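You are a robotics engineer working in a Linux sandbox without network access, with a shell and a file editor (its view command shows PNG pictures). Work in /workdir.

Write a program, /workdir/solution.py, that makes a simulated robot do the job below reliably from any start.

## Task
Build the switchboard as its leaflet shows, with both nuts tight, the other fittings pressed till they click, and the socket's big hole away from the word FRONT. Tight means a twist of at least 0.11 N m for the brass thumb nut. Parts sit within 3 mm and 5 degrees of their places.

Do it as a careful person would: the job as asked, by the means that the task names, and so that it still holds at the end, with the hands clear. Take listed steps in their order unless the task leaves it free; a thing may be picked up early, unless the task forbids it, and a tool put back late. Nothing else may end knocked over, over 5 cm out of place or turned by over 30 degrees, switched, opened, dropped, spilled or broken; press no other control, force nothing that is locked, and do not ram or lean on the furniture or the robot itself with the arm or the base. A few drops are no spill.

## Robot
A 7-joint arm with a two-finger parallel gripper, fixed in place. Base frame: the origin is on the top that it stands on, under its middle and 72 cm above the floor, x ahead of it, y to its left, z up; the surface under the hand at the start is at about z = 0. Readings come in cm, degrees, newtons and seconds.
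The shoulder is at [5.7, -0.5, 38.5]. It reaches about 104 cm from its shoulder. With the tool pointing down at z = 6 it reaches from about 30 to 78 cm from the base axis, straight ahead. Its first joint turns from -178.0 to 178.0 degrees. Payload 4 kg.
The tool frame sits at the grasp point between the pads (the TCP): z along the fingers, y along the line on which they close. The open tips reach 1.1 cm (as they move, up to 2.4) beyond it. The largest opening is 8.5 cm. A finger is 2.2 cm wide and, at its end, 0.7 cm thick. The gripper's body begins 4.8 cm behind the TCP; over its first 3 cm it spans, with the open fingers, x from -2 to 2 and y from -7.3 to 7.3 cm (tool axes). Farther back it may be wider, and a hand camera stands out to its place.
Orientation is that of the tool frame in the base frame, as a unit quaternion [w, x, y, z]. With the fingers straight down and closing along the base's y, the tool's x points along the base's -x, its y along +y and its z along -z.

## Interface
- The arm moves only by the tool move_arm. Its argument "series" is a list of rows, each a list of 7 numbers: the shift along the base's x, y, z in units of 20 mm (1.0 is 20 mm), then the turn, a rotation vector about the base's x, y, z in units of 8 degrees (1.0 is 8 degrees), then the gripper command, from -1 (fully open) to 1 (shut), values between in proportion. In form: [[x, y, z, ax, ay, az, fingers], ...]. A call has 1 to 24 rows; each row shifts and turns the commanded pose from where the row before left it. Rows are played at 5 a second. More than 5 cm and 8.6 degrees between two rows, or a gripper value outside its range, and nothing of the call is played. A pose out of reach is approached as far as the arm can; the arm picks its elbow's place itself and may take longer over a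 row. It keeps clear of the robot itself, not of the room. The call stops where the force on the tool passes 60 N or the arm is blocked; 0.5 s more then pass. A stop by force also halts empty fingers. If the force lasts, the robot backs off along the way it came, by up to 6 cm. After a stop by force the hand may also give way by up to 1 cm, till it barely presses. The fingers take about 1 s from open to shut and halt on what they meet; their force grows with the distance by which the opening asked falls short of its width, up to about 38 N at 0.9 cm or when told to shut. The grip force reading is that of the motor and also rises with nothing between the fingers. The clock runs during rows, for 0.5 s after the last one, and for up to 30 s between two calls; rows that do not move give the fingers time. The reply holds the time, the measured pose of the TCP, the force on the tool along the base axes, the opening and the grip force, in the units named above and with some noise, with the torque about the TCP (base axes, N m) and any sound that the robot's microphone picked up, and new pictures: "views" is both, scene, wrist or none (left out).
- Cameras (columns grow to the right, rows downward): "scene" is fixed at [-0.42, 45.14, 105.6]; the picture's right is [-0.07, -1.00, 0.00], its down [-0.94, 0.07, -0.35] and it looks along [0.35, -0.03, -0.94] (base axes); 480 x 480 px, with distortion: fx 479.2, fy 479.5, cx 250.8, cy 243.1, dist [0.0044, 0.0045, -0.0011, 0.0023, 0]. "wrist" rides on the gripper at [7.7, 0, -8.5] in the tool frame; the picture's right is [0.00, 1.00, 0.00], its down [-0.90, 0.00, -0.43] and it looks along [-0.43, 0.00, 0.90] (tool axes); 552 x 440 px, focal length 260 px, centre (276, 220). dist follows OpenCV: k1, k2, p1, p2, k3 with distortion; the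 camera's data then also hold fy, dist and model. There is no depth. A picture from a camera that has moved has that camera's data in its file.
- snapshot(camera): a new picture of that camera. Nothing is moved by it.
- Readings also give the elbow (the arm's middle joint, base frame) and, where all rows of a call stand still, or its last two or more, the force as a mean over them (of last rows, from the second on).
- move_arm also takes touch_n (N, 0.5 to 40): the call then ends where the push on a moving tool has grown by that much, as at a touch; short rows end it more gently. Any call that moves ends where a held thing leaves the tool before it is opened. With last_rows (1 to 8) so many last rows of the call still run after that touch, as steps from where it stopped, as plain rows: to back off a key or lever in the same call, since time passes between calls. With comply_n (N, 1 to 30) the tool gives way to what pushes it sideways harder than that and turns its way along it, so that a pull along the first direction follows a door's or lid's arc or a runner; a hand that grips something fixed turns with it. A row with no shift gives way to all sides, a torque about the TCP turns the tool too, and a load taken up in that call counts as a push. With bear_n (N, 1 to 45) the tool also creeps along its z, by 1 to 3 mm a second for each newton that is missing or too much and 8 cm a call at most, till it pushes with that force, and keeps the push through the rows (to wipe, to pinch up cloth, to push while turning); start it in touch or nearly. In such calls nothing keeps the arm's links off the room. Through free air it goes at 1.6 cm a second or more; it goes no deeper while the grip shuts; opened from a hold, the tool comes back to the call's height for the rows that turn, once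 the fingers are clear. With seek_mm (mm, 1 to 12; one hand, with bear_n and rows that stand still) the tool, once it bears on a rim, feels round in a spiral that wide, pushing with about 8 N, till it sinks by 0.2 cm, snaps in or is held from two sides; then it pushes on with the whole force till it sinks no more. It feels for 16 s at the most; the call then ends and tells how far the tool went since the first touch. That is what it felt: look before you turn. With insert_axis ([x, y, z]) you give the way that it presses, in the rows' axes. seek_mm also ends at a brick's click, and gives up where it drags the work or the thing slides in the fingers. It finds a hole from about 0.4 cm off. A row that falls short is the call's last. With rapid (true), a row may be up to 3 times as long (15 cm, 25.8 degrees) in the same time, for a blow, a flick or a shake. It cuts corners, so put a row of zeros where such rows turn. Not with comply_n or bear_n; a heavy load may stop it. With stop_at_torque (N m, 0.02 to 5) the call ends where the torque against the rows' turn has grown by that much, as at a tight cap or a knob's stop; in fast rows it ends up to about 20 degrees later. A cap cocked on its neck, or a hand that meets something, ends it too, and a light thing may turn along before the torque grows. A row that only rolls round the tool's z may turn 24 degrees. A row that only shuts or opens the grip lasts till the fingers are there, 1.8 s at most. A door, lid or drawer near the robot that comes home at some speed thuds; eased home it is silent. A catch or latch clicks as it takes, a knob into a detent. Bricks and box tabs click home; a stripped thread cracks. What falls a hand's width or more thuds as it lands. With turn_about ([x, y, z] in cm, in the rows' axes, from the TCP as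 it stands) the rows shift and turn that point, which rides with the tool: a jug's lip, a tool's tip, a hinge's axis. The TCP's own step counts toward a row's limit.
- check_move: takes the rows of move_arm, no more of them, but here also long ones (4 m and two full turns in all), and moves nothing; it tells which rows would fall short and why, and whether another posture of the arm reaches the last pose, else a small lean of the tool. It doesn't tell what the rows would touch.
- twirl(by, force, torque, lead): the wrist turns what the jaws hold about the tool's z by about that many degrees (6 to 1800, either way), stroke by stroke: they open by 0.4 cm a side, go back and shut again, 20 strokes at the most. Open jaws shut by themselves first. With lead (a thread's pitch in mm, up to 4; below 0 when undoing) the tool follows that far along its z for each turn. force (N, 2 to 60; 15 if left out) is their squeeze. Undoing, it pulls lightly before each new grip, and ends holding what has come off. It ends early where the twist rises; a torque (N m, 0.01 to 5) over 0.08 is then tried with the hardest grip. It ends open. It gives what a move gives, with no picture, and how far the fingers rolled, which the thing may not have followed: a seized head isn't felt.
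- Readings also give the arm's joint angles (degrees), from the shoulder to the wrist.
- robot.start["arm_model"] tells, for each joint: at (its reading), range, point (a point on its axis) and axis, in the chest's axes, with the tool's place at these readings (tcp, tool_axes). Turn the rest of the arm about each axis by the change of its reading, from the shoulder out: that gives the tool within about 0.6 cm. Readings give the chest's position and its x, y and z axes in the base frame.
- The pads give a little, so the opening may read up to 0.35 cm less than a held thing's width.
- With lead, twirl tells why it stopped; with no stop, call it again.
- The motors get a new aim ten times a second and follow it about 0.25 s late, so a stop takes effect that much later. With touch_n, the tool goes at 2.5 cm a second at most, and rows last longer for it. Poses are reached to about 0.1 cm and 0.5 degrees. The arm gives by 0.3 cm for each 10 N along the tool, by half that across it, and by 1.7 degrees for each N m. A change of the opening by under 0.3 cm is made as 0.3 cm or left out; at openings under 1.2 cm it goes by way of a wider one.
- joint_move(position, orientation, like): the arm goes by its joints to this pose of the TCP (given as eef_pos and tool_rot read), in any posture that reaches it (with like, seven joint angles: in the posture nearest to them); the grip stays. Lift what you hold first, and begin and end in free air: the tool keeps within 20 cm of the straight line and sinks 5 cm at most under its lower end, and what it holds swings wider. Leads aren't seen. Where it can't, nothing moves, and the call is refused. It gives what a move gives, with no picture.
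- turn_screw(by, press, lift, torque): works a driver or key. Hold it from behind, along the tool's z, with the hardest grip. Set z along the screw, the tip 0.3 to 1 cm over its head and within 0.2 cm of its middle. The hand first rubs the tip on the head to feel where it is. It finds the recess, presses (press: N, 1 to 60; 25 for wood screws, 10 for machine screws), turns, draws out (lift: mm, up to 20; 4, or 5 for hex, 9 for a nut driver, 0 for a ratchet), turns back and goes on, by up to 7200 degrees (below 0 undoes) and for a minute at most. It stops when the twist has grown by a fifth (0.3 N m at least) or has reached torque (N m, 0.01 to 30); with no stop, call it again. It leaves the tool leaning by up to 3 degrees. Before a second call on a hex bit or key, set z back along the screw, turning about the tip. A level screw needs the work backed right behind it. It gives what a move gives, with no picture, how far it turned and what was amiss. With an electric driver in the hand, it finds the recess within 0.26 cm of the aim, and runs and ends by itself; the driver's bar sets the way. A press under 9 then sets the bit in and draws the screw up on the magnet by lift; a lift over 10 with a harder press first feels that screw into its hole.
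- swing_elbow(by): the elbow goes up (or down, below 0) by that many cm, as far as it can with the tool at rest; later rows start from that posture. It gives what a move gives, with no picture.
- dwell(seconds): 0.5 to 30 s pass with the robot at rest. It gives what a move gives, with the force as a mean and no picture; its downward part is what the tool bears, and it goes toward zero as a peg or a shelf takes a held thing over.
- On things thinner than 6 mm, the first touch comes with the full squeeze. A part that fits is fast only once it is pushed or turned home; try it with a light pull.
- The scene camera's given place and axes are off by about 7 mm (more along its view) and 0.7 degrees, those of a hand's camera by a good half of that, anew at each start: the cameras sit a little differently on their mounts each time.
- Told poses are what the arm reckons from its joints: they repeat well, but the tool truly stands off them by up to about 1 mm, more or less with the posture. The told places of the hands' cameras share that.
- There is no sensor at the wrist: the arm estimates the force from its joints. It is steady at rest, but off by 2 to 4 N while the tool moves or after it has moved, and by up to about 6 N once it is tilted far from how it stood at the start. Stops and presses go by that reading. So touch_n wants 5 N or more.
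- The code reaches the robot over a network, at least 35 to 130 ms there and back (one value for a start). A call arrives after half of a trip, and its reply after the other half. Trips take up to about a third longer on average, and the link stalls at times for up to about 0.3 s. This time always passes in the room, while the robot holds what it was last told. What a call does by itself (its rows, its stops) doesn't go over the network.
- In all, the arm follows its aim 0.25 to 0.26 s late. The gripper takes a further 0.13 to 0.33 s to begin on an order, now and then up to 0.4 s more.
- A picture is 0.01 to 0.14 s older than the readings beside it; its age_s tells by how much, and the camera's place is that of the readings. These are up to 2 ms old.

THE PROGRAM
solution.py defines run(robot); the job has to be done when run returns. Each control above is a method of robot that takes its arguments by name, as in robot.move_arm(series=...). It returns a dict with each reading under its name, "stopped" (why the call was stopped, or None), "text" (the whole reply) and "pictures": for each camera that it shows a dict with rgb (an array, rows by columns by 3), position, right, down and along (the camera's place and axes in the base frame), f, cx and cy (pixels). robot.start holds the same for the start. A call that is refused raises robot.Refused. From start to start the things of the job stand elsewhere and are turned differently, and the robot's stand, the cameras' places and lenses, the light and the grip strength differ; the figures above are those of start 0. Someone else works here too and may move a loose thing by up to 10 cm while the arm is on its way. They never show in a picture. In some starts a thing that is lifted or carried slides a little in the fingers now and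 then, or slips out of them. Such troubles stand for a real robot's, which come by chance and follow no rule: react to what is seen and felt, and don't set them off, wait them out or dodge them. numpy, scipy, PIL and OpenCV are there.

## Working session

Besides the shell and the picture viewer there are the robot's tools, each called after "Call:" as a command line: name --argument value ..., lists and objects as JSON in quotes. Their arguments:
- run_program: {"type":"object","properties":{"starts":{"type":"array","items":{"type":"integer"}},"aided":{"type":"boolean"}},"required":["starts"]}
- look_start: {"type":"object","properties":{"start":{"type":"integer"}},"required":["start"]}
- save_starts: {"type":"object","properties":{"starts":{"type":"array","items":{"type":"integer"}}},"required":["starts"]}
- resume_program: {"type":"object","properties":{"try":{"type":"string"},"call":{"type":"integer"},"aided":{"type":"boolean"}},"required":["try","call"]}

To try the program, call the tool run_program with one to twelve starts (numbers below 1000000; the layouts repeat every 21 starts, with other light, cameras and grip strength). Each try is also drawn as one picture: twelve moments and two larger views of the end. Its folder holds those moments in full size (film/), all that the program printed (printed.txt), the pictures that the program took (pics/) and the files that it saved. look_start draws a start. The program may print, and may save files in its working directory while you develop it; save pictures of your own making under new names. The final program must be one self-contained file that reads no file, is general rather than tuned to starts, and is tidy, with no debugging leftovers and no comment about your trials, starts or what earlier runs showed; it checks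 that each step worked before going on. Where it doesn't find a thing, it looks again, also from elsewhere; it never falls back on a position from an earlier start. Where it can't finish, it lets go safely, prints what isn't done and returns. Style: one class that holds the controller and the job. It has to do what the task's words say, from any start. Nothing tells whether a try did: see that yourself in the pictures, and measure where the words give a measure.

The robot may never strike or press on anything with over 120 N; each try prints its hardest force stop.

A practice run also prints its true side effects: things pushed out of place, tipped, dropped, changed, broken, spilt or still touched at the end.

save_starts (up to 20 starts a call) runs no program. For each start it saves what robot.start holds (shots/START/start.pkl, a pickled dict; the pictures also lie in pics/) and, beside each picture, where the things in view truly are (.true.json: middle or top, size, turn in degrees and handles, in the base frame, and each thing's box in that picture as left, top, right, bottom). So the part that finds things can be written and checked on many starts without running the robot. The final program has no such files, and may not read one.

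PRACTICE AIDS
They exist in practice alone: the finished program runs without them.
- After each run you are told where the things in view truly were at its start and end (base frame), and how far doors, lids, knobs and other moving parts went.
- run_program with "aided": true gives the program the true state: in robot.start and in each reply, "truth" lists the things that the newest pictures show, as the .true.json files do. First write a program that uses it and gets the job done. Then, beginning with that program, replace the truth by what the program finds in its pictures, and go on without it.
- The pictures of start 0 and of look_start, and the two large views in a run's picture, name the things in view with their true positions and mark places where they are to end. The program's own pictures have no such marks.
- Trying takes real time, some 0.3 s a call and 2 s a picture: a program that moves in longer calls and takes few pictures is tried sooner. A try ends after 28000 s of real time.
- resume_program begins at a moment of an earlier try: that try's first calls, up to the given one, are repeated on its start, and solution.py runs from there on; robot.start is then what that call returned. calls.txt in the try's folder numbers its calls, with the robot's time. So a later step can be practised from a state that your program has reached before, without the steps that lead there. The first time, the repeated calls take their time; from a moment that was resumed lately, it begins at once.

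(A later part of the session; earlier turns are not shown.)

Call:
run_program --starts '[42,1,23,3,4,5,6,8,9,10]' --aided true

```text
start 42: the program ran to its end; ended at 26 s after 10 calls; force stops 0; side effects: none; picture: runs/008_start42/film.png
truly, at the start (base frame, cm): switchboard base middle [29.6, 35.3, 3.7], turned -88.0 degrees; grid frame middle [20.1, 32.2, 0.4], turned -90.0 degrees; terminal block middle [27.1, 70.2, 0.8], turned -75.0 degrees; brass thumb nut middle [36.0, 64.8, 0.5], turned -4.0 degrees; brass thumb nut middle [21.4, 11.8, 0.5], turned -52.0 degrees; rocker module middle [21.6, 56.6, 1.1], turned -92.0 degrees; rocker module middle [52.7, 77.3, 1.1], turned -58.0 degrees; rocker module middle [38.2, 12.5, 1.1], turned -80.0 degrees; fan regulator module middle [12.4, 49.5, 2.3], turned 51.0 degrees; red indicator module middle [52.8, 8.8, 1.1], turned 133.0 degrees; socket module middle [23.9, 79.8, 1.8], turned 77.0 degrees; black charger module middle [39.7, 59.4, 1.1], turned 55.0 degrees; cover plate middle [40.1, 31.5, 0.7], turned -90.0 degrees; regulator knob middle [12.2, 35.5, 0.8], turned -139.0 degrees; switchboard leaflet middle [57.0, 45.8, 13.3], turned -88.0 degrees; steel thumb nut middle [28.8, 3.5, 0.5], turned -90.0 degrees
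truly, at the end (base frame, cm): switchboard base middle [29.6, 35.3, 3.7], turned -88.0 degrees; grid frame middle [20.1, 32.2, 0.4], turned -90.0 degrees; terminal block middle [27.1, 70.2, 0.8], turned -75.0 degrees; brass thumb nut middle [36.0, 64.8, 0.5], turned -4.0 degrees; brass thumb nut middle [21.4, 11.8, 0.5], turned -52.0 degrees; rocker module middle [21.6, 56.6, 1.1], turned -92.0 degrees; rocker module middle [52.7, 77.3, 1.1], turned -58.0 degrees; rocker module middle [38.2, 12.5, 1.1], turned -80.0 degrees; fan regulator module middle [12.4, 49.5, 2.3], turned 51.0 degrees; red indicator module middle [52.8, 8.8, 1.1], turned 133.0 degrees; socket module middle [23.9, 79.8, 1.8], turned 77.0 degrees; black charger module middle [39.7, 59.4, 1.1], turned 55.0 degrees; cover plate middle [40.1, 31.5, 0.7], turned -90.0 degrees; regulator knob middle [12.2, 35.5, 0.8], turned -139.0 degrees
aim [43.5258062  41.37183463  0.        ] 47.790791921486495

start 1: the program ran to its end; ended at 27 s after 10 calls; force stops 0; side effects: none; picture: runs/008_start1/film.png
truly, at the start (base frame, cm): switchboard base middle [31.2, 30.1, 3.7], turned -88.0 degrees; grid frame middle [18.8, 30.1, 0.4], turned -99.0 degrees; terminal block middle [35.2, 50.9, 0.8], turned -46.0 degrees; brass thumb nut middle [19.1, 47.8, 0.5], turned 103.0 degrees; brass thumb nut middle [13.4, 12.1, 0.5], turned -64.0 degrees; rocker module middle [14.1, 62.2, 1.1], turned 131.0 degrees; rocker module middle [26.2, 50.7, 1.1], turned -45.0 degrees; rocker module middle [23.5, 6.4, 1.1], turned 26.0 degrees; fan regulator module middle [44.6, 68.6, 2.3], turned 3.0 degrees; red indicator module middle [44.3, 10.2, 1.1], turned 114.0 degrees; socket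 module middle [28.2, 60.4, 1.8], turned -177.0 degrees; black charger module middle [17.1, 71.0, 1.1], turned -7.0 degrees; cover plate middle [40.8, 30.0, 0.7], turned -90.0 degrees; regulator knob middle [31.4, 77.4, 0.8], turned -52.0 degrees
truly, at the end (base frame, cm): switchboard base middle [31.2, 30.1, 3.7], turned -88.0 degrees; grid frame middle [18.8, 30.1, 0.4], turned -99.0 degrees; terminal block middle [35.2, 50.9, 0.8], turned -46.0 degrees; brass thumb nut middle [19.1, 47.8, 0.5], turned 103.0 degrees; brass thumb nut middle [13.4, 12.1, 0.5], turned -64.0 degrees; rocker module middle [14.1, 62.2, 1.1], turned 131.0 degrees; rocker module middle [26.2, 50.7, 1.1], turned -45.0 degrees; rocker module middle [23.5, 6.4, 1.1], turned 26.0 degrees; fan regulator module middle [44.6, 68.6, 2.3], turned 3.0 degrees; red indicator module middle [44.3, 10.2, 1.1], turned 114.0 degrees; socket module middle [28.2, 60.4, 1.8], turned -177.0 degrees; black charger module middle [17.1, 71.0, 1.1], turned -7.0 degrees; cover plate middle [40.8, 30.0, 0.7], turned -90.0 degrees; regulator knob middle [31.4, 77.4, 0.8], turned -52.0 degrees
aim [31.11079128 40.48245413  0.        ] 58.18915832088808
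short t: 26.4
eef_pos: [-4.11, 27.24, 31.92]
tool_rot: [-0.033, 0.572, 0.819, 0.027]
ft_force: [0.4, 0.0, 0.4]
moment: [0.19, 0.05, 0.02]
grip_width: 8.53
finger_force: 0.1
joint angles: [38.6, 9.6, -78.7, 122.3, 13.2, 51.7, -14.6]
elbow: [11.59, 3.1, 80.09]
out of reach, approached as far as the arm can: row 8 (row 8: the arm would meet the robot's body; short by 1.0 cm and 2.0 degrees)
joints allow a turn about the tool's z of: [0.0, 0.0]
chest position: [0.0, -0.01, 38.47]
chest axes: [[1.0, 0.0, 0.0], [0.0, 1.0, 0.0], [0.0, 0.0, 1.0]]

start 23: the program ran to its end; ended at 27 s after 11 calls; force stops 0; side effects: none; picture: runs/008_start23/film.png
truly, at the start (base frame, cm): switchboard base middle [29.7, 32.5, 3.7], turned -89.0 degrees; grid frame middle [15.8, 30.6, 0.4], turned -102.0 degrees; terminal block middle [33.5, 60.7, 0.8], turned 175.0 degrees; brass thumb nut middle [24.6, 59.5, 0.5], turned -93.0 degrees; brass thumb nut middle [33.6, 2.7, 0.5], turned 40.0 degrees; rocker module middle [33.0, 75.2, 1.1], turned 49.0 degrees; rocker module middle [51.0, 7.3, 1.1], turned 25.0 degrees; red indicator module middle [40.1, 9.7, 1.1], turned 39.0 degrees; socket module middle [17.9, 50.9, 1.8], turned 142.0 degrees; black charger module middle [25.1, 65.3, 1.1], turned -90.0 degrees; cover plate middle [41.6, 28.8, 0.7], turned -90.0 degrees; regulator knob middle [42.7, 74.6, 0.8], turned -69.0 degrees; switchboard leaflet middle [56.7, 40.4, 13.3], turned -88.0 degrees; steel thumb nut middle [34.8, -1.5, 0.5], turned -90.0 degrees; steel thumb nut middle [28.8, -1.5, 0.5], turned -90.0 degrees; ball top middle [38.8, -7.2, 1.6], turned -90.0 degrees
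truly, at the end (base frame, cm): switchboard base middle [29.7, 32.5, 3.7], turned -89.0 degrees; grid frame middle [15.8, 30.6, 0.4], turned -102.0 degrees; terminal block middle [33.5, 60.7, 0.8], turned 175.0 degrees; brass thumb nut middle [24.6, 59.5, 0.5], turned -93.0 degrees; brass thumb nut middle [33.6, 2.7, 0.5], turned 40.0 degrees; rocker module middle [33.0, 75.2, 1.1], turned 49.0 degrees; rocker module middle [51.0, 7.3, 1.1], turned 25.0 degrees; red indicator module middle [40.1, 9.7, 1.1], turned 39.0 degrees; socket module middle [17.9, 50.9, 1.8], turned 142.0 degrees; black charger module middle [25.1, 65.3, 1.1], turned -90.0 degrees; cover plate middle [41.6, 28.8, 0.7], turned -90.0 degrees; regulator knob middle [42.7, 74.6, 0.8], turned -69.0 degrees; steel thumb nut middle [34.8, -1.5, 0.5], turned -90.0 degrees; steel thumb nut middle [28.8, -1.5, 0.5], turned -90.0 degrees; shaft sleeve middle [30.8, -7.5, 1.7], turned -90.0 degrees; ball top middle [38.8, -7.2, 1.6], turned -90.0 degrees
aim [37.80134414 50.09341754  0.        ] 57.590954433307154
short t: 18.2
eef_pos: [-5.88, 30.02, 32.0]
tool_rot: [-0.075, 0.561, 0.823, 0.053]
ft_force: [1.2, 1.9, 0.4]
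moment: [-0.48, 0.22, 0.13]
grip_width: 8.53
finger_force: 0.1
joint angles: [41.3, 11.3, -78.6, 122.4, 17.7, 46.0, -18.5]
elbow: [12.38, 4.29, 79.89]
out of reach, approached as far as the arm can: row 4 (row 4: the arm would meet the robot's body; short by 3.2 cm and 5.0 degrees)
joints allow a turn about the tool's z of: [0.0, 0.0]
chest position: [-0.01, -0.01, 38.47]
chest axes: [[1.0, 0.0, 0.0], [0.0, 1.0, 0.0], [0.0, 0.0, 1.0]]
short t: 21.0
eef_pos: [12.04, 31.11, 31.98]
tool_rot: [-0.053, 0.787, 0.611, 0.07]
ft_force: [1.6, 0.4, 0.7]
mean force: [1.61, 0.36, 0.5]
moment: [-0.18, 0.21, 0.0]
grip_width: 8.53
finger_force: 0.1
joint angles: [12.3, 6.8, -71.6, 122.9, 11.1, 45.4, -14.8]
elbow: [10.51, -0.01, 80.31]
joints allow a turn about the tool's z of: [160.0, -270.0]
chest position: [-0.01, -0.01, 38.47]
chest axes: [[1.0, 0.0, 0.0], [0.0, 1.0, 0.0], [0.0, 0.0, 1.0]]
short t: 23.8
eef_pos: [27.23, 21.48, 32.0]
tool_rot: [-0.029, 0.937, 0.339, 0.084]
ft_force: [1.3, 0.7, 1.9]
mean force: [1.52, 0.89, 1.56]
moment: [-0.23, 0.24, -0.03]
grip_width: 8.53
finger_force: 0.0
joint angles: [-10.2, 0.1, -55.6, 125.2, 1.7, 44.7, -6.7]
elbow: [5.42, -0.69, 80.62]
joints allow a turn about the tool's z of: [190.0, -180.0]
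chest position: [-0.01, -0.01, 38.47]
chest axes: [[1.0, 0.0, 0.0], [0.0, 1.0, 0.0], [0.0, 0.0, 1.0]]
short t: 26.5
eef_pos: [33.78, 4.79, 32.01]
tool_rot: [-0.002, 0.995, 0.033, 0.091]
ft_force: [1.5, 0.5, 1.0]
mean force: [1.24, 0.22, 0.93]
moment: [-0.21, 0.34, -0.02]
grip_width: 8.53
finger_force: 0.0
joint angles: [-26.5, -4.2, -34.6, 128.3, -2.1, 44.8, -3.2]
elbow: [2.71, 0.91, 80.42]
joints allow a turn about the tool's z of: [180.0, -180.0]
chest position: [-0.01, -0.01, 38.47]
chest axes: [[1.0, 0.0, 0.0], [0.0, 1.0, 0.0], [0.0, 0.0, 1.0]]

start 3: the program ran to its end; ended at 27 s after 10 calls; force stops 0; side effects: none; picture: runs/008_start3/film.png
truly, at the start (base frame, cm): switchboard base middle [30.2, 28.1, 3.7], turned -90.0 degrees; grid frame middle [18.2, 28.4, 0.4], turned -85.0 degrees; terminal block middle [28.8, 75.6, 0.8], turned -150.0 degrees; brass thumb nut middle [32.0, 47.3, 0.5], turned 43.0 degrees; brass thumb nut middle [18.0, 9.3, 0.5], turned -58.0 degrees; rocker module middle [13.4, 69.2, 1.1], turned 38.0 degrees; rocker module middle [15.4, 48.8, 1.1], turned 73.0 degrees; rocker module middle [30.3, 5.5, 1.1], turned -99.0 degrees; fan regulator module middle [22.1, 60.5, 2.3], turned -80.0 degrees; red indicator module middle [37.0, 8.0, 1.1], turned -84.0 degrees; socket module middle [36.5, 60.2, 1.8], turned -97.0 degrees; black charger module middle [31.6, 52.9, 1.1], turned 81.0 degrees; cover plate middle [40.5, 32.4, 0.7], turned -90.0 degrees; regulator knob middle [29.7, 66.1, 0.8], turned -108.0 degrees; switchboard leaflet middle [55.6, 38.7, 13.3], turned -92.0 degrees
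truly, at the end (base frame, cm): switchboard base middle [30.2, 28.1, 3.7], turned -90.0 degrees; grid frame middle [18.2, 28.4, 0.4], turned -85.0 degrees; terminal block middle [28.8, 75.6, 0.8], turned -150.0 degrees; brass thumb nut middle [32.0, 47.3, 0.5], turned 43.0 degrees; brass thumb nut middle [18.0, 9.3, 0.5], turned -58.0 degrees; rocker module middle [13.4, 69.2, 1.1], turned 38.0 degrees; rocker module middle [15.4, 48.8, 1.1], turned 73.0 degrees; rocker module middle [30.3, 5.5, 1.1], turned -99.0 degrees; fan regulator module middle [22.1, 60.5, 2.3], turned -80.0 degrees; red indicator module middle [37.0, 8.0, 1.1], turned -84.0 degrees; socket module middle [36.5, 60.2, 1.8], turned -97.0 degrees; black charger module middle [31.6, 52.9, 1.1], turned 81.0 degrees; cover plate middle [40.5, 32.4, 0.7], turned -90.0 degrees; regulator knob middle [29.7, 66.1, 0.8], turned -108.0 degrees
aim [24.56506253 35.79559293  0.        ] 62.58689363113987
short t: 27.1
eef_pos: [-3.88, 27.31, 31.87]
tool_rot: [-0.036, 0.573, 0.818, 0.024]
ft_force: [-0.7, -2.1, -1.0]
moment: [0.24, -0.2, 0.07]
grip_width: 8.53
finger_force: 0.0
joint angles: [35.6, 14.9, -85.7, 122.3, 19.8, 53.2, -21.9]
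elbow: [15.01, 5.0, 79.3]
out of reach, approached as far as the arm can: row 7 (row 7: the arm would meet the robot's body; short by 1.1 cm and 2.0 degrees)
joints allow a turn about the tool's z of: [30.0, 0.0]
chest position: [0.01, -0.01, 38.48]
chest axes: [[1.0, 0.0, 0.0], [0.0, 1.0, 0.0], [0.0, 0.0, 1.0]]

start 4: the program ran to its end; ended at 27 s after 10 calls; force stops 0; side effects: none; picture: runs/008_start4/film.png
truly, at the start (base frame, cm): switchboard base middle [30.3, 25.0, 3.7], turned -90.0 degrees; grid frame middle [20.1, 25.2, 0.4], turned -87.0 degrees; terminal block middle [38.3, 55.9, 0.8], turned -68.0 degrees; brass thumb nut middle [26.8, 46.4, 0.5], turned -20.0 degrees; brass thumb nut middle [30.2, 4.9, 0.5], turned 171.0 degrees; rocker module middle [21.0, 47.8, 1.1], turned 34.0 degrees; rocker module middle [23.7, 72.2, 1.1], turned -38.0 degrees; rocker module middle [52.4, 5.2, 1.1], turned -97.0 degrees; fan regulator module middle [47.4, 59.4, 2.3], turned 67.0 degrees; red indicator module middle [41.5, 10.8, 1.1], turned 74.0 degrees; socket module middle [19.1, 57.6, 1.8], turned 124.0 degrees; black charger module middle [14.9, 67.7, 1.1], turned 29.0 degrees; cover plate middle [39.8, 32.0, 0.7], turned -87.0 degrees; regulator knob middle [10.7, 32.4, 0.8], turned -99.0 degrees
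truly, at the end (base frame, cm): switchboard base middle [30.3, 25.0, 3.7], turned -90.0 degrees; grid frame middle [20.1, 25.2, 0.4], turned -87.0 degrees; terminal block middle [38.3, 55.9, 0.8], turned -68.0 degrees; brass thumb nut middle [26.8, 46.4, 0.5], turned -20.0 degrees; brass thumb nut middle [30.2, 4.9, 0.5], turned 171.0 degrees; rocker module middle [21.0, 47.8, 1.1], turned 34.0 degrees; rocker module middle [23.7, 72.2, 1.1], turned -38.0 degrees; rocker module middle [52.4, 5.2, 1.1], turned -97.0 degrees; fan regulator module middle [47.4, 59.4, 2.3], turned 67.0 degrees; red indicator module middle [41.5, 10.8, 1.1], turned 74.0 degrees; socket module middle [19.1, 57.6, 1.8], turned 124.0 degrees; black charger module middle [14.9, 67.7, 1.1], turned 29.0 degrees; cover plate middle [39.8, 32.0, 0.7], turned -87.0 degrees; regulator knob middle [10.7, 32.4, 0.8], turned -99.0 degrees
llow a turn about the tool's z of: [210.0, -240.0]
chest position: [0.02, 0.01, 38.48]
chest axes: [[1.0, 0.0, 0.0], [0.0, 1.0, 0.0], [0.0, 0.0, 1.0]]
short t: 17.0
eef_pos: [51.55, 6.34, 32.73]
tool_rot: [-0.011, 0.958, 0.077, 0.277]
ft_force: [1.5, 0.7, -0.6]
mean force: [1.18, 0.43, -0.57]
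moment: [-0.02, 0.12, -0.08]
grip_width: 8.53
finger_force: 0.0
joint angles: [-18.9, 10.8, -31.1, 122.9, 25.6, 17.1, -23.4]
elbow: [12.89, -3.01, 79.9]
joints allow a turn about the tool's z of: [240.0, -240.0]
chest position: [0.02, 0.01, 38.48]
chest axes: [[1.0, 0.0, 0.0], [0.0, 1.0, 0.0], [0.0, 0.0, 1.0]]
short t: 19.0
eef_pos: [35.59, 4.28, 31.99]
tool_rot: [0.001, 0.996, 0.082, 0.036]
ft_force: [0.3, 0.1, 0.5]
mean force: [-0.46, 0.14, 0.77]
moment: [0.0, 0.01, 0.03]
grip_width: 8.53
finger_force: 0.1
joint angles: [-33.1, 4.7, -43.8, 120.8, 4.8, 51.8, -4.0]
elbow: [8.11, -2.2, 80.5]
joints allow a turn about the tool's z of: [170.0, -260.0]
chest position: [0.02, 0.01, 38.48]
chest axes: [[1.0, 0.0, 0.0], [0.0, 1.0, 0.0], [0.0, 0.0, 1.0]]
short t: 21.7
eef_pos: [27.87, 20.45, 31.97]
tool_rot: [-0.009, 0.922, 0.386, 0.032]
ft_force: [0.8, -0.1, 1.3]
mean force: [0.47, -0.03, 1.25]
moment: [0.23, 0.03, -0.01]
grip_width: 8.53
finger_force: 0.1
joint angles: [-10.6, 7.2, -58.2, 120.3, 8.4, 52.4, -6.7]
elbow: [10.49, -1.7, 80.32]
joints allow a turn about the tool's z of: [170.0, -260.0]
chest position: [0.02, 0.01, 38.48]
chest axes: [[1.0, 0.0, 0.0], [0.0, 1.0, 0.0], [0.0, 0.0, 1.0]]
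short t: 24.5
eef_pos: [12.1, 29.07, 31.96]
tool_rot: [-0.02, 0.759, 0.65, 0.03]
ft_force: [-0.1, 0.5, 1.7]
mean force: [-0.28, 0.4, 1.68]
moment: [0.04, -0.02, 0.08]
grip_width: 8.53
finger_force: 0.1
joint angles: [13.5, 10.1, -71.8, 120.7, 13.1, 52.7, -11.2]
elbow: [12.8, 0.61, 79.99]
joints allow a turn about the tool's z of: [170.0, -260.0]
chest position: [0.02, 0.01, 38.48]
chest axes: [[1.0, 0.0, 0.0], [0.0, 1.0, 0.0], [0.0, 0.0, 1.0]]
short t: 26.7
eef_pos: [-4.81, 27.15, 31.95]
tool_rot: [-0.027, 0.535, 0.844, 0.025]
ft_force: [0.6, -0.2, 1.6]
moment: [0.22, 0.07, -0.04]
grip_width: 8.53
finger_force: 0.0
joint angles: [41.4, 12.7, -80.3, 121.4, 17.2, 53.5, -15.7]
elbow: [13.19, 4.9, 79.7]
out of reach, approached as far as the arm can: row 8 (row 8: the arm would meet the robot's body; short by 1.0 cm and 2.0 degrees)
joints allow a turn about the tool's z of: [0.0, -20.0]
chest position: [0.02, 0.01, 38.48]
chest axes: [[1.0, 0.0, 0.0], [0.0, 1.0, 0.0], [0.0, 0.0, 1.0]]

start 5: the program ran to its end; ended at 26 s after 10 calls; force stops 0; side effects: none; picture: runs/008_start5/film.png
truly, at the start (base frame, cm): switchboard base middle [30.3, 40.0, 3.7], turned -90.0 degrees; grid frame middle [20.7, 42.8, 0.4], turned -90.0 degrees; terminal block middle [39.7, 57.9, 0.8], turned -126.0 degrees; brass thumb nut middle [11.2, 51.8, 0.5], turned 169.0 degrees; brass thumb nut middle [10.9, 27.3, 0.5], turned -76.0 degrees; rocker module middle [19.9, 64.8, 1.1], turned 78.0 degrees; rocker module middle [15.4, 73.6, 1.1], turned 92.0 degrees; rocker module middle [40.0, 11.0, 1.1], turned 168.0 degrees; fan regulator module middle [7.9, 41.2, 2.3], turned -150.0 degrees; red indicator module middle [32.8, 16.9, 1.1], turned -134.0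 degrees; socket module middle [34.7, 76.2, 1.8], turned -118.0 degrees; black charger module middle [30.9, 68.3, 1.1], turned -164.0 degrees; cover plate middle [43.2, 35.2, 0.7], turned -89.0 degrees; regulator knob middle [20.3, 81.2, 0.8], turned 85.0 degrees; switchboard leaflet middle [57.9, 51.5, 13.3], turned -90.0 degrees; steel thumb nut middle [34.8, 8.5, 0.5], turned -90.0 degrees
truly, at the end (base frame, cm): switchboard base middle [30.3, 40.0, 3.7], turned -90.0 degrees; grid frame middle [20.7, 42.8, 0.4], turned -90.0 degrees; terminal block middle [39.7, 57.9, 0.8], turned -126.0 degrees; brass thumb nut middle [11.2, 51.8, 0.5], turned 169.0 degrees; brass thumb nut middle [10.9, 27.3, 0.5], turned -76.0 degrees; rocker module middle [19.9, 64.8, 1.1], turned 78.0 degrees; rocker module middle [15.4, 73.6, 1.1], turned 92.0 degrees; rocker module middle [40.0, 11.0, 1.1], turned 168.0 degrees; fan regulator module middle [7.9, 41.2, 2.3], turned -150.0 degrees; red indicator module middle [32.8, 16.9, 1.1], turned -134.0 degrees; socket module middle [34.7, 76.2, 1.8], turned -118.0 degrees; black charger module middle [30.9, 68.3, 1.1], turned -164.0 degrees; cover plate middle [43.2, 35.2, 0.7], turned -89.0 degrees; regulator knob middle [20.3, 81.2, 0.8], turned 85.0 degrees; steel thumb nut middle [28.8, 8.5, 0.5], turned -90.0 degrees; steel thumb nut middle [34.8, 8.5, 0.5], turned -90.0 degrees
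9  0.        ] 71.43728365616305
short t: 16.8
eef_pos: [-14.08, 40.44, 32.78]
tool_rot: [-0.241, 0.505, 0.815, 0.15]
ft_force: [0.4, 0.0, -1.4]
moment: [0.03, 0.08, 0.06]
grip_width: 8.53
finger_force: 0.0
joint angles: [59.0, 21.1, -71.9, 124.3, 62.4, 27.4, -59.2]
elbow: [14.4, 12.0, 77.89]
out of reach, approached as far as the arm can: row 7 (row 7: the arm would meet the robot's body; short by 3.5 cm and 5.0 degrees)
joints allow a turn about the tool's z of: [0.0, -250.0]
chest position: [-0.01, -0.01, 38.48]
chest axes: [[1.0, 0.0, 0.0], [0.0, 1.0, 0.0], [0.0, 0.0, 1.0]]
short t: 17.6
eef_pos: [-13.48, 39.55, 32.69]
tool_rot: [-0.227, 0.507, 0.819, 0.144]
ft_force: [-0.3, -0.1, 0.5]
moment: [-0.09, -0.06, 0.09]
grip_width: 8.53
finger_force: 0.0
joint angles: [56.7, 21.4, -74.8, 124.2, 59.1, 29.6, -56.1]
elbow: [15.0, 11.77, 77.9]
out of reach, approached as far as the arm can: row 1 (row 1: the arm would meet the robot's body; short by 2.7 cm and 5.0 degrees)
joints allow a turn about the tool's z of: [0.0, 0.0]
chest position: [-0.01, -0.01, 38.48]
chest axes: [[1.0, 0.0, 0.0], [0.0, 1.0, 0.0], [0.0, 0.0, 1.0]]
short t: 20.4
eef_pos: [3.65, 44.93, 32.67]
tool_rot: [-0.172, 0.735, 0.623, 0.206]
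ft_force: [0.1, -1.7, -0.9]
mean force: [0.25, -1.62, -0.75]
moment: [0.21, 0.11, 0.05]
grip_width: 8.53
finger_force: 0.0
joint angles: [50.1, 17.2, -60.1, 121.9, 58.3, 32.7, -71.0]
elbow: [14.28, 8.59, 78.79]
joints allow a turn about the tool's z of: [120.0, -260.0]
chest position: [-0.01, -0.01, 38.48]
chest axes: [[1.0, 0.0, 0.0], [0.0, 1.0, 0.0], [0.0, 0.0, 1.0]]
short t: 23.1
eef_pos: [20.64, 39.22, 32.68]
tool_rot: [-0.099, 0.891, 0.366, 0.249]
ft_force: [0.1, -1.8, 0.7]
mean force: [0.25, -2.03, 0.5]
moment: [0.1, 0.09, 0.02]
grip_width: 8.53
finger_force: 0.0
joint angles: [41.9, 11.2, -47.3, 124.1, 54.1, 36.4, -83.8]
elbow: [12.29, 4.61, 79.79]
joints allow a turn about the tool's z of: [100.0, -280.0]
chest position: [-0.01, -0.01, 38.48]
chest axes: [[1.0, 0.0, 0.0], [0.0, 1.0, 0.0], [0.0, 0.0, 1.0]]
short t: 25.9
eef_pos: [31.06, 24.59, 32.68]
tool_rot: [-0.018, 0.961, 0.072, 0.267]
ft_force: [0.8, -1.4, -0.5]
mean force: [1.02, -1.55, -0.4]
moment: [0.21, 0.05, -0.04]
grip_width: 8.53
finger_force: 0.0
joint angles: [31.6, 3.0, -36.5, 130.2, 46.7, 40.4, -93.9]
elbow: [7.91, 0.38, 80.5]
joints allow a turn about the tool's z of: [80.0, -300.0]
chest position: [-0.01, -0.01, 38.48]
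chest axes: [[1.0, 0.0, 0.0], [0.0, 1.0, 0.0], [0.0, 0.0, 1.0]]

start 6: the program ran to its end; ended at 26 s after 10 calls; force stops 0; side effects: none; picture: runs/008_start6/film.png
truly, at the start (base frame, cm): switchboard base middle [26.0, 28.6, 3.7], turned -93.0 degrees; grid frame middle [14.0, 26.7, 0.4], turned -90.0 degrees; terminal block middle [3.1, 56.3, 0.8], turned 2.0 degrees; brass thumb nut middle [10.0, 45.2, 0.5], turned -76.0 degrees; brass thumb nut middle [19.9, 4.2, 0.5], turned -17.0 degrees; rocker module middle [23.4, 62.1, 1.1], turned -165.0 degrees; rocker module middle [31.6, 72.9, 1.1], turned 179.0 degrees; rocker module middle [51.9, 13.9, 1.1], turned -18.0 degrees; fan regulator module middle [25.8, 54.2, 2.3], turned 160.0 degrees; red indicator module middle [31.9, 8.6, 1.1], turned -84.0 degrees; socket module middle [33.0, 56.7, 1.8], turned -96.0 degrees; black charger module middle [5.1, 37.6, 1.1], turned -134.0 degrees; cover plate middle [35.8, 30.0, 0.7], turned -90.0 degrees; regulator knob middle [25.2, 68.9, 0.8], turned -60.0 degrees; switchboard leaflet middle [51.8, 47.2, 13.3], turned -86.0 degrees
truly, at the end (base frame, cm): switchboard base middle [26.0, 28.6, 3.7], turned -93.0 degrees; grid frame middle [14.0, 26.7, 0.4], turned -90.0 degrees; terminal block middle [3.1, 56.3, 0.8], turned 2.0 degrees; brass thumb nut middle [10.0, 45.2, 0.5], turned -76.0 degrees; brass thumb nut middle [19.9, 4.2, 0.5], turned -17.0 degrees; rocker module middle [23.4, 62.1, 1.1], turned -165.0 degrees; rocker module middle [31.6, 72.9, 1.1], turned 179.0 degrees; rocker module middle [51.9, 13.9, 1.1], turned -18.0 degrees; fan regulator module middle [25.8, 54.2, 2.3], turned 160.0 degrees; red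 indicator module middle [31.9, 8.6, 1.1], turned -84.0 degrees; socket module middle [33.0, 56.7, 1.8], turned -96.0 degrees; black charger module middle [5.1, 37.6, 1.1], turned -134.0 degrees; cover plate middle [35.8, 30.0, 0.7], turned -90.0 degrees; regulator knob middle [25.2, 68.9, 0.8], turned -60.0 degrees; switchboard leaflet middle [51.8, 47.2, 13.3], turned -86.0 degrees; steel thumb nut middle [29.8, -1.5, 0.5], turned -90.0 degrees
219092  0.        ] 72.90950986869098
short t: 17.1
eef_pos: [-14.31, 40.31, 32.72]
tool_rot: [-0.242, 0.502, 0.816, 0.15]
ft_force: [-0.7, -0.3, -0.2]
moment: [0.09, -0.1, -0.03]
grip_width: 8.52
finger_force: 0.0
joint angles: [59.2, 21.3, -72.0, 124.4, 63.0, 27.2, -59.6]
elbow: [14.41, 12.11, 77.88]
out of reach, approached as far as the arm can: row 6 (row 6: the arm would meet the robot's body; short by 1.0 cm and 1.0 degrees)
joints allow a turn about the tool's z of: [0.0, -250.0]
chest position: [0.01, -0.0, 38.48]
chest axes: [[1.0, 0.0, 0.0], [0.0, 1.0, 0.0], [0.0, 0.0, 1.0]]
short t: 17.8
eef_pos: [-14.06, 40.06, 32.72]
tool_rot: [-0.237, 0.503, 0.818, 0.148]
ft_force: [-0.2, -0.7, -1.1]
moment: [0.35, 0.03, -0.1]
grip_width: 8.52
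finger_force: 0.1
joint angles: [58.2, 21.5, -73.3, 124.3, 61.7, 28.2, -58.2]
elbow: [14.69, 12.1, 77.79]
out of reach, approached as far as the arm can: row 1 (row 1: the arm would meet the robot's body; short by 3.4 cm and 6.0 degrees)
joints allow a turn about the tool's z of: [0.0, -250.0]
chest position: [0.01, -0.0, 38.48]
chest axes: [[1.0, 0.0, 0.0], [0.0, 1.0, 0.0], [0.0, 0.0, 1.0]]
short t: 20.6
eef_pos: [2.97, 45.9, 32.74]
tool_rot: [-0.181, 0.732, 0.621, 0.212]
ft_force: [-0.1, -0.2, -1.4]
mean force: [0.19, -0.16, -1.27]
moment: [0.23, -0.03, 0.15]
grip_width: 8.52
finger_force: 0.1
joint angles: [52.6, 18.2, -59.1, 121.5, 62.2, 32.9, -75.1]
elbow: [14.3, 9.49, 78.61]
joints allow a turn about the tool's z of: [120.0, -260.0]
chest position: [0.01, -0.0, 38.48]
chest axes: [[1.0, 0.0, 0.0], [0.0, 1.0, 0.0], [0.0, 0.0, 1.0]]
short t: 23.3
eef_pos: [20.1, 40.58, 32.72]
tool_rot: [-0.107, 0.887, 0.366, 0.259]
ft_force: [0.6, 0.7, -1.5]
mean force: [0.77, 0.49, -1.59]
moment: [0.09, 0.18, 0.2]
grip_width: 8.52
finger_force: 0.0
joint angles: [45.3, 12.6, -46.3, 123.6, 58.3, 37.3, -89.2]
elbow: [12.71, 5.69, 79.6]
joints allow a turn about the tool's z of: [90.0, -280.0]
chest position: [0.01, -0.0, 38.48]
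chest axes: [[1.0, 0.0, 0.0], [0.0, 1.0, 0.0], [0.0, 0.0, 1.0]]
short t: 26.1
eef_pos: [30.91, 26.25, 32.69]
tool_rot: [-0.022, 0.957, 0.075, 0.279]
ft_force: [0.9, 1.9, -1.3]
mean force: [1.02, 1.6, -1.24]
moment: [-0.26, 0.12, 0.13]
grip_width: 8.52
finger_force: 0.1
joint angles: [36.0, 5.2, -36.1, 129.3, 51.0, 42.4, -100.3]
elbow: [9.19, 1.51, 80.4]
joints allow a turn about the tool's z of: [70.0, -300.0]
chest position: [0.01, -0.0, 38.48]
chest axes: [[1.0, 0.0, 0.0], [0.0, 1.0, 0.0], [0.0, 0.0, 1.0]]

start 8: the program ran to its end; ended at 26 s after 10 calls; force stops 0; side effects: none; picture: runs/008_start8/film.png
truly, at the start (base frame, cm): switchboard base middle [30.5, 37.5, 3.7], turned -93.0 degrees; grid frame middle [16.6, 35.4, 0.4], turned -85.0 degrees; terminal block middle [20.6, 64.3, 0.8], turned -62.0 degrees; brass thumb nut middle [23.3, 57.0, 0.5], turned 17.0 degrees; brass thumb nut middle [24.0, 13.8, 0.5], turned -105.0 degrees; rocker module middle [22.2, 76.0, 1.1], turned 110.0 degrees; rocker module middle [30.7, 68.3, 1.1], turned -75.0 degrees; rocker module middle [37.1, 9.3, 1.1], turned -30.0 degrees; fan regulator module middle [40.0, 56.4, 2.3], turned -109.0 degrees; red indicator module middle [51.5, 12.6, 1.1], turned -63.0 degrees; socket module middle [39.0, 65.1, 1.8], turned -72.0 degrees; black charger module middle [16.9, 54.0, 1.1], turned -14.0 degrees; cover plate middle [41.5, 36.3, 0.7], turned -89.0 degrees; regulator knob middle [52.4, 70.2, 0.8], turned -18.0 degrees; switchboard leaflet middle [57.1, 40.2, 13.3], turned -88.0 degrees; steel thumb nut middle [28.8, 3.5, 0.5], turned -90.0 degrees
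truly, at the end (base frame, cm): switchboard base middle [30.5, 37.5, 3.7], turned -93.0 degrees; grid frame middle [16.6, 35.4, 0.4], turned -85.0 degrees; terminal block middle [20.6, 64.3, 0.8], turned -62.0 degrees; brass thumb nut middle [23.3, 57.0, 0.5], turned 17.0 degrees; brass thumb nut middle [24.0, 13.8, 0.5], turned -105.0 degrees; rocker module middle [22.2, 76.0, 1.1], turned 110.0 degrees; rocker module middle [30.7, 68.3, 1.1], turned -75.0 degrees; rocker module middle [37.1, 9.3, 1.1], turned -30.0 degrees; fan regulator module middle [40.0, 56.4, 2.3], turned -109.0 degrees; red indicator module middle [51.5, 12.6, 1.1], turned -63.0 degrees; socket module middle [39.0, 65.1, 1.8], turned -72.0 degrees; black charger module middle [16.9, 54.0, 1.1], turned -14.0 degrees; cover plate middle [41.5, 36.3, 0.7], turned -89.0 degrees; regulator knob middle [52.4, 70.2, 0.8], turned -18.0 degrees
aim [41.13063962 38.36083473  0.        ] 47.516720529620336

start 9: the program ran to its end; ended at 27 s after 10 calls; force stops 0; side effects: none; picture: runs/008_start9/film.png
truly, at the start (base frame, cm): switchboard base middle [24.9, 38.4, 3.7], turned -89.0 degrees; grid frame middle [15.3, 35.0, 0.4], turned -90.0 degrees; terminal block middle [7.6, 29.4, 0.8], turned -140.0 degrees; brass thumb nut middle [24.2, 64.3, 0.5], turned -173.0 degrees; brass thumb nut middle [26.3, 18.3, 0.5], turned -33.0 degrees; rocker module middle [35.0, 84.7, 1.1], turned 30.0 degrees; rocker module middle [24.5, 75.0, 1.1], turned -1.0 degrees; rocker module middle [36.2, 14.3, 1.1], turned 71.0 degrees; fan regulator module middle [34.4, 62.6, 2.3], turned 80.0 degrees; red indicator module middle [38.2, 5.2, 1.1], turned 87.0 degrees; socket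 module middle [7.4, 65.1, 1.8], turned -150.0 degrees; black charger module middle [5.8, 55.8, 1.1], turned 58.0 degrees; cover plate middle [37.7, 41.9, 0.7], turned -92.0 degrees; regulator knob middle [4.9, 43.2, 0.8], turned 174.0 degrees; switchboard leaflet middle [53.3, 35.2, 13.3], turned -90.0 degrees; steel thumb nut middle [29.8, 3.5, 0.5], turned -90.0 degrees
truly, at the end (base frame, cm): switchboard base middle [24.9, 38.4, 3.7], turned -89.0 degrees; grid frame middle [15.3, 35.0, 0.4], turned -90.0 degrees; terminal block middle [7.6, 29.4, 0.8], turned -140.0 degrees; brass thumb nut middle [24.2, 64.3, 0.5], turned -173.0 degrees; brass thumb nut middle [26.3, 18.3, 0.5], turned -33.0 degrees; rocker module middle [35.0, 84.7, 1.1], turned 30.0 degrees; rocker module middle [24.5, 75.0, 1.1], turned -1.0 degrees; rocker module middle [36.2, 14.3, 1.1], turned 71.0 degrees; fan regulator module middle [34.4, 62.6, 2.3], turned 80.0 degrees; red indicator module middle [38.2, 5.2, 1.1], turned 87.0 degrees; socket module middle [7.4, 65.1, 1.8], turned -150.0 degrees; black charger module middle [5.8, 55.8, 1.1], turned 58.0 degrees; cover plate middle [37.7, 41.9, 0.7], turned -92.0 degrees; regulator knob middle [4.9, 43.2, 0.8], turned 174.0 degrees; switchboard leaflet middle [53.3, 35.2, 13.3], turned -90.0 degrees; steel thumb nut middle [29.8, 3.5, 0.5], turned -90.0 degrees
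00145 46.21935568  0.        ] 71.60349557615656
short t: 17.3
eef_pos: [-14.39, 40.24, 32.78]
tool_rot: [-0.242, 0.503, 0.816, 0.151]
ft_force: [1.7, 1.5, -0.1]
moment: [-0.19, 0.16, 0.16]
grip_width: 8.53
finger_force: 0.1
joint angles: [59.3, 21.2, -72.2, 124.4, 63.0, 27.6, -59.9]
elbow: [14.29, 12.1, 77.91]
out of reach, approached as far as the arm can: row 7 (row 7: the arm would meet the robot's body; short by 3.4 cm and 4.0 degrees)
joints allow a turn about the tool's z of: [0.0, -250.0]
chest position: [0.01, 0.0, 38.48]
chest axes: [[1.0, 0.0, 0.0], [0.0, 1.0, 0.0], [0.0, 0.0, 1.0]]
short t: 18.1
eef_pos: [-14.07, 39.87, 32.7]
tool_rot: [-0.234, 0.504, 0.818, 0.148]
ft_force: [0.6, 2.6, 0.0]
moment: [-0.22, 0.1, 0.29]
grip_width: 8.53
finger_force: 0.0
joint angles: [58.4, 21.5, -73.6, 124.2, 61.3, 28.9, -58.3]
elbow: [14.61, 12.11, 77.9]
out of reach, approached as far as the arm can: row 1 (row 1: the arm would meet the robot's body; short by 3.3 cm and 6.0 degrees)
joints allow a turn about the tool's z of: [0.0, -250.0]
chest position: [0.01, 0.0, 38.48]
chest axes: [[1.0, 0.0, 0.0], [0.0, 1.0, 0.0], [0.0, 0.0, 1.0]]
short t: 20.9
eef_pos: [3.02, 45.31, 32.76]
tool_rot: [-0.18, 0.732, 0.622, 0.211]
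ft_force: [0.1, 1.9, -0.5]
mean force: [0.23, 1.8, -0.51]
moment: [-0.47, -0.06, 0.06]
grip_width: 8.53
finger_force: 0.1
joint angles: [51.6, 17.4, -59.7, 122.2, 61.1, 32.5, -74.2]
elbow: [14.09, 8.91, 78.8]
joints allow a turn about the tool's z of: [120.0, -260.0]
chest position: [0.01, 0.0, 38.48]
chest axes: [[1.0, 0.0, 0.0], [0.0, 1.0, 0.0], [0.0, 0.0, 1.0]]
short t: 23.8
eef_pos: [20.07, 39.68, 32.74]
tool_rot: [-0.105, 0.889, 0.366, 0.255]
ft_force: [1.0, 2.5, -1.5]
mean force: [1.06, 2.29, -1.64]
moment: [-0.22, -0.02, -0.04]
grip_width: 8.53
finger_force: 0.0
joint angles: [42.1, 11.9, -49.1, 124.4, 57.1, 37.2, -87.9]
elbow: [12.6, 4.9, 79.8]
joints allow a turn about the tool's z of: [90.0, -280.0]
chest position: [0.01, 0.0, 38.48]
chest axes: [[1.0, 0.0, 0.0], [0.0, 1.0, 0.0], [0.0, 0.0, 1.0]]
short t: 26.6
eef_pos: [30.54, 25.02, 32.69]
tool_rot: [-0.021, 0.958, 0.074, 0.276]
ft_force: [0.8, 2.2, -1.0]
mean force: [0.7, 1.87, -0.98]
moment: [-0.32, -0.02, -0.05]
grip_width: 8.53
finger_force: 0.1
joint angles: [31.9, 3.3, -38.8, 130.9, 49.3, 41.1, -98.2]
elbow: [8.11, 0.5, 80.5]
joints allow a turn about the tool's z of: [70.0, -300.0]
chest position: [0.01, 0.0, 38.48]
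chest axes: [[1.0, 0.0, 0.0], [0.0, 1.0, 0.0], [0.0, 0.0, 1.0]]

start 10: the program ran to its end; ended at 28 s after 11 calls; force stops 0; side effects: none; picture: runs/008_start10/film.png
truly, at the start (base frame, cm): switchboard base middle [31.6, 25.3, 3.7], turned -88.0 degrees; grid frame middle [20.2, 28.2, 0.4], turned -90.0 degrees; terminal block middle [32.1, 68.7, 0.8], turned -77.0 degrees; brass thumb nut middle [23.1, 45.6, 0.5], turned -73.0 degrees; brass thumb nut middle [27.7, 4.2, 0.5], turned -75.0 degrees; rocker module middle [27.0, 65.2, 1.1], turned -84.0 degrees; rocker module middle [39.2, 56.4, 1.1], turned -50.0 degrees; rocker module middle [16.9, 8.9, 1.1], turned -43.0 degrees; fan regulator module middle [17.2, 46.3, 2.3], turned -90.0 degrees; red indicator module middle [43.8, 1.5, 1.1], turned -17.0 degrees; socket module middle [47.6, 59.6, 1.8], turned 141.0 degrees; black charger module middle [26.8, 52.5, 1.1], turned 75.0 degrees; cover plate middle [42.1, 28.2, 0.7], turned -88.0 degrees; regulator knob middle [42.1, 71.0, 0.8], turned -179.0 degrees; switchboard leaflet middle [56.9, 32.0, 13.3], turned -90.0 degrees; steel thumb nut middle [34.8, -6.5, 0.5], turned -90.0 degrees
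truly, at the end (base frame, cm): switchboard base middle [31.6, 25.3, 3.7], turned -88.0 degrees; grid frame middle [20.2, 28.2, 0.4], turned -90.0 degrees; terminal block middle [32.1, 68.7, 0.8], turned -77.0 degrees; brass thumb nut middle [23.1, 45.6, 0.5], turned -73.0 degrees; brass thumb nut middle [27.7, 4.2, 0.5], turned -75.0 degrees; rocker module middle [27.0, 65.2, 1.1], turned -84.0 degrees; rocker module middle [39.2, 56.4, 1.1], turned -50.0 degrees; rocker module middle [16.9, 8.9, 1.1], turned -43.0 degrees; fan regulator module middle [17.2, 46.3, 2.3], turned -90.0 degrees; red indicator module middle [43.8, 1.5, 1.1], turned -17.0 degrees; socket module middle [47.6, 59.6, 1.8], turned 141.0 degrees; black charger module middle [26.8, 52.5, 1.1], turned 75.0 degrees; cover plate middle [42.1, 28.2, 0.7], turned -88.0 degrees; regulator knob middle [42.1, 71.0, 0.8], turned -179.0 degrees; steel thumb nut middle [34.8, -6.5, 0.5], turned -90.0 degrees; shaft sleeve middle [30.8, -12.5, 1.7], turned -90.0 degrees
aim [34.94247914 31.12813198  0.        ] 47.08377213247529
```

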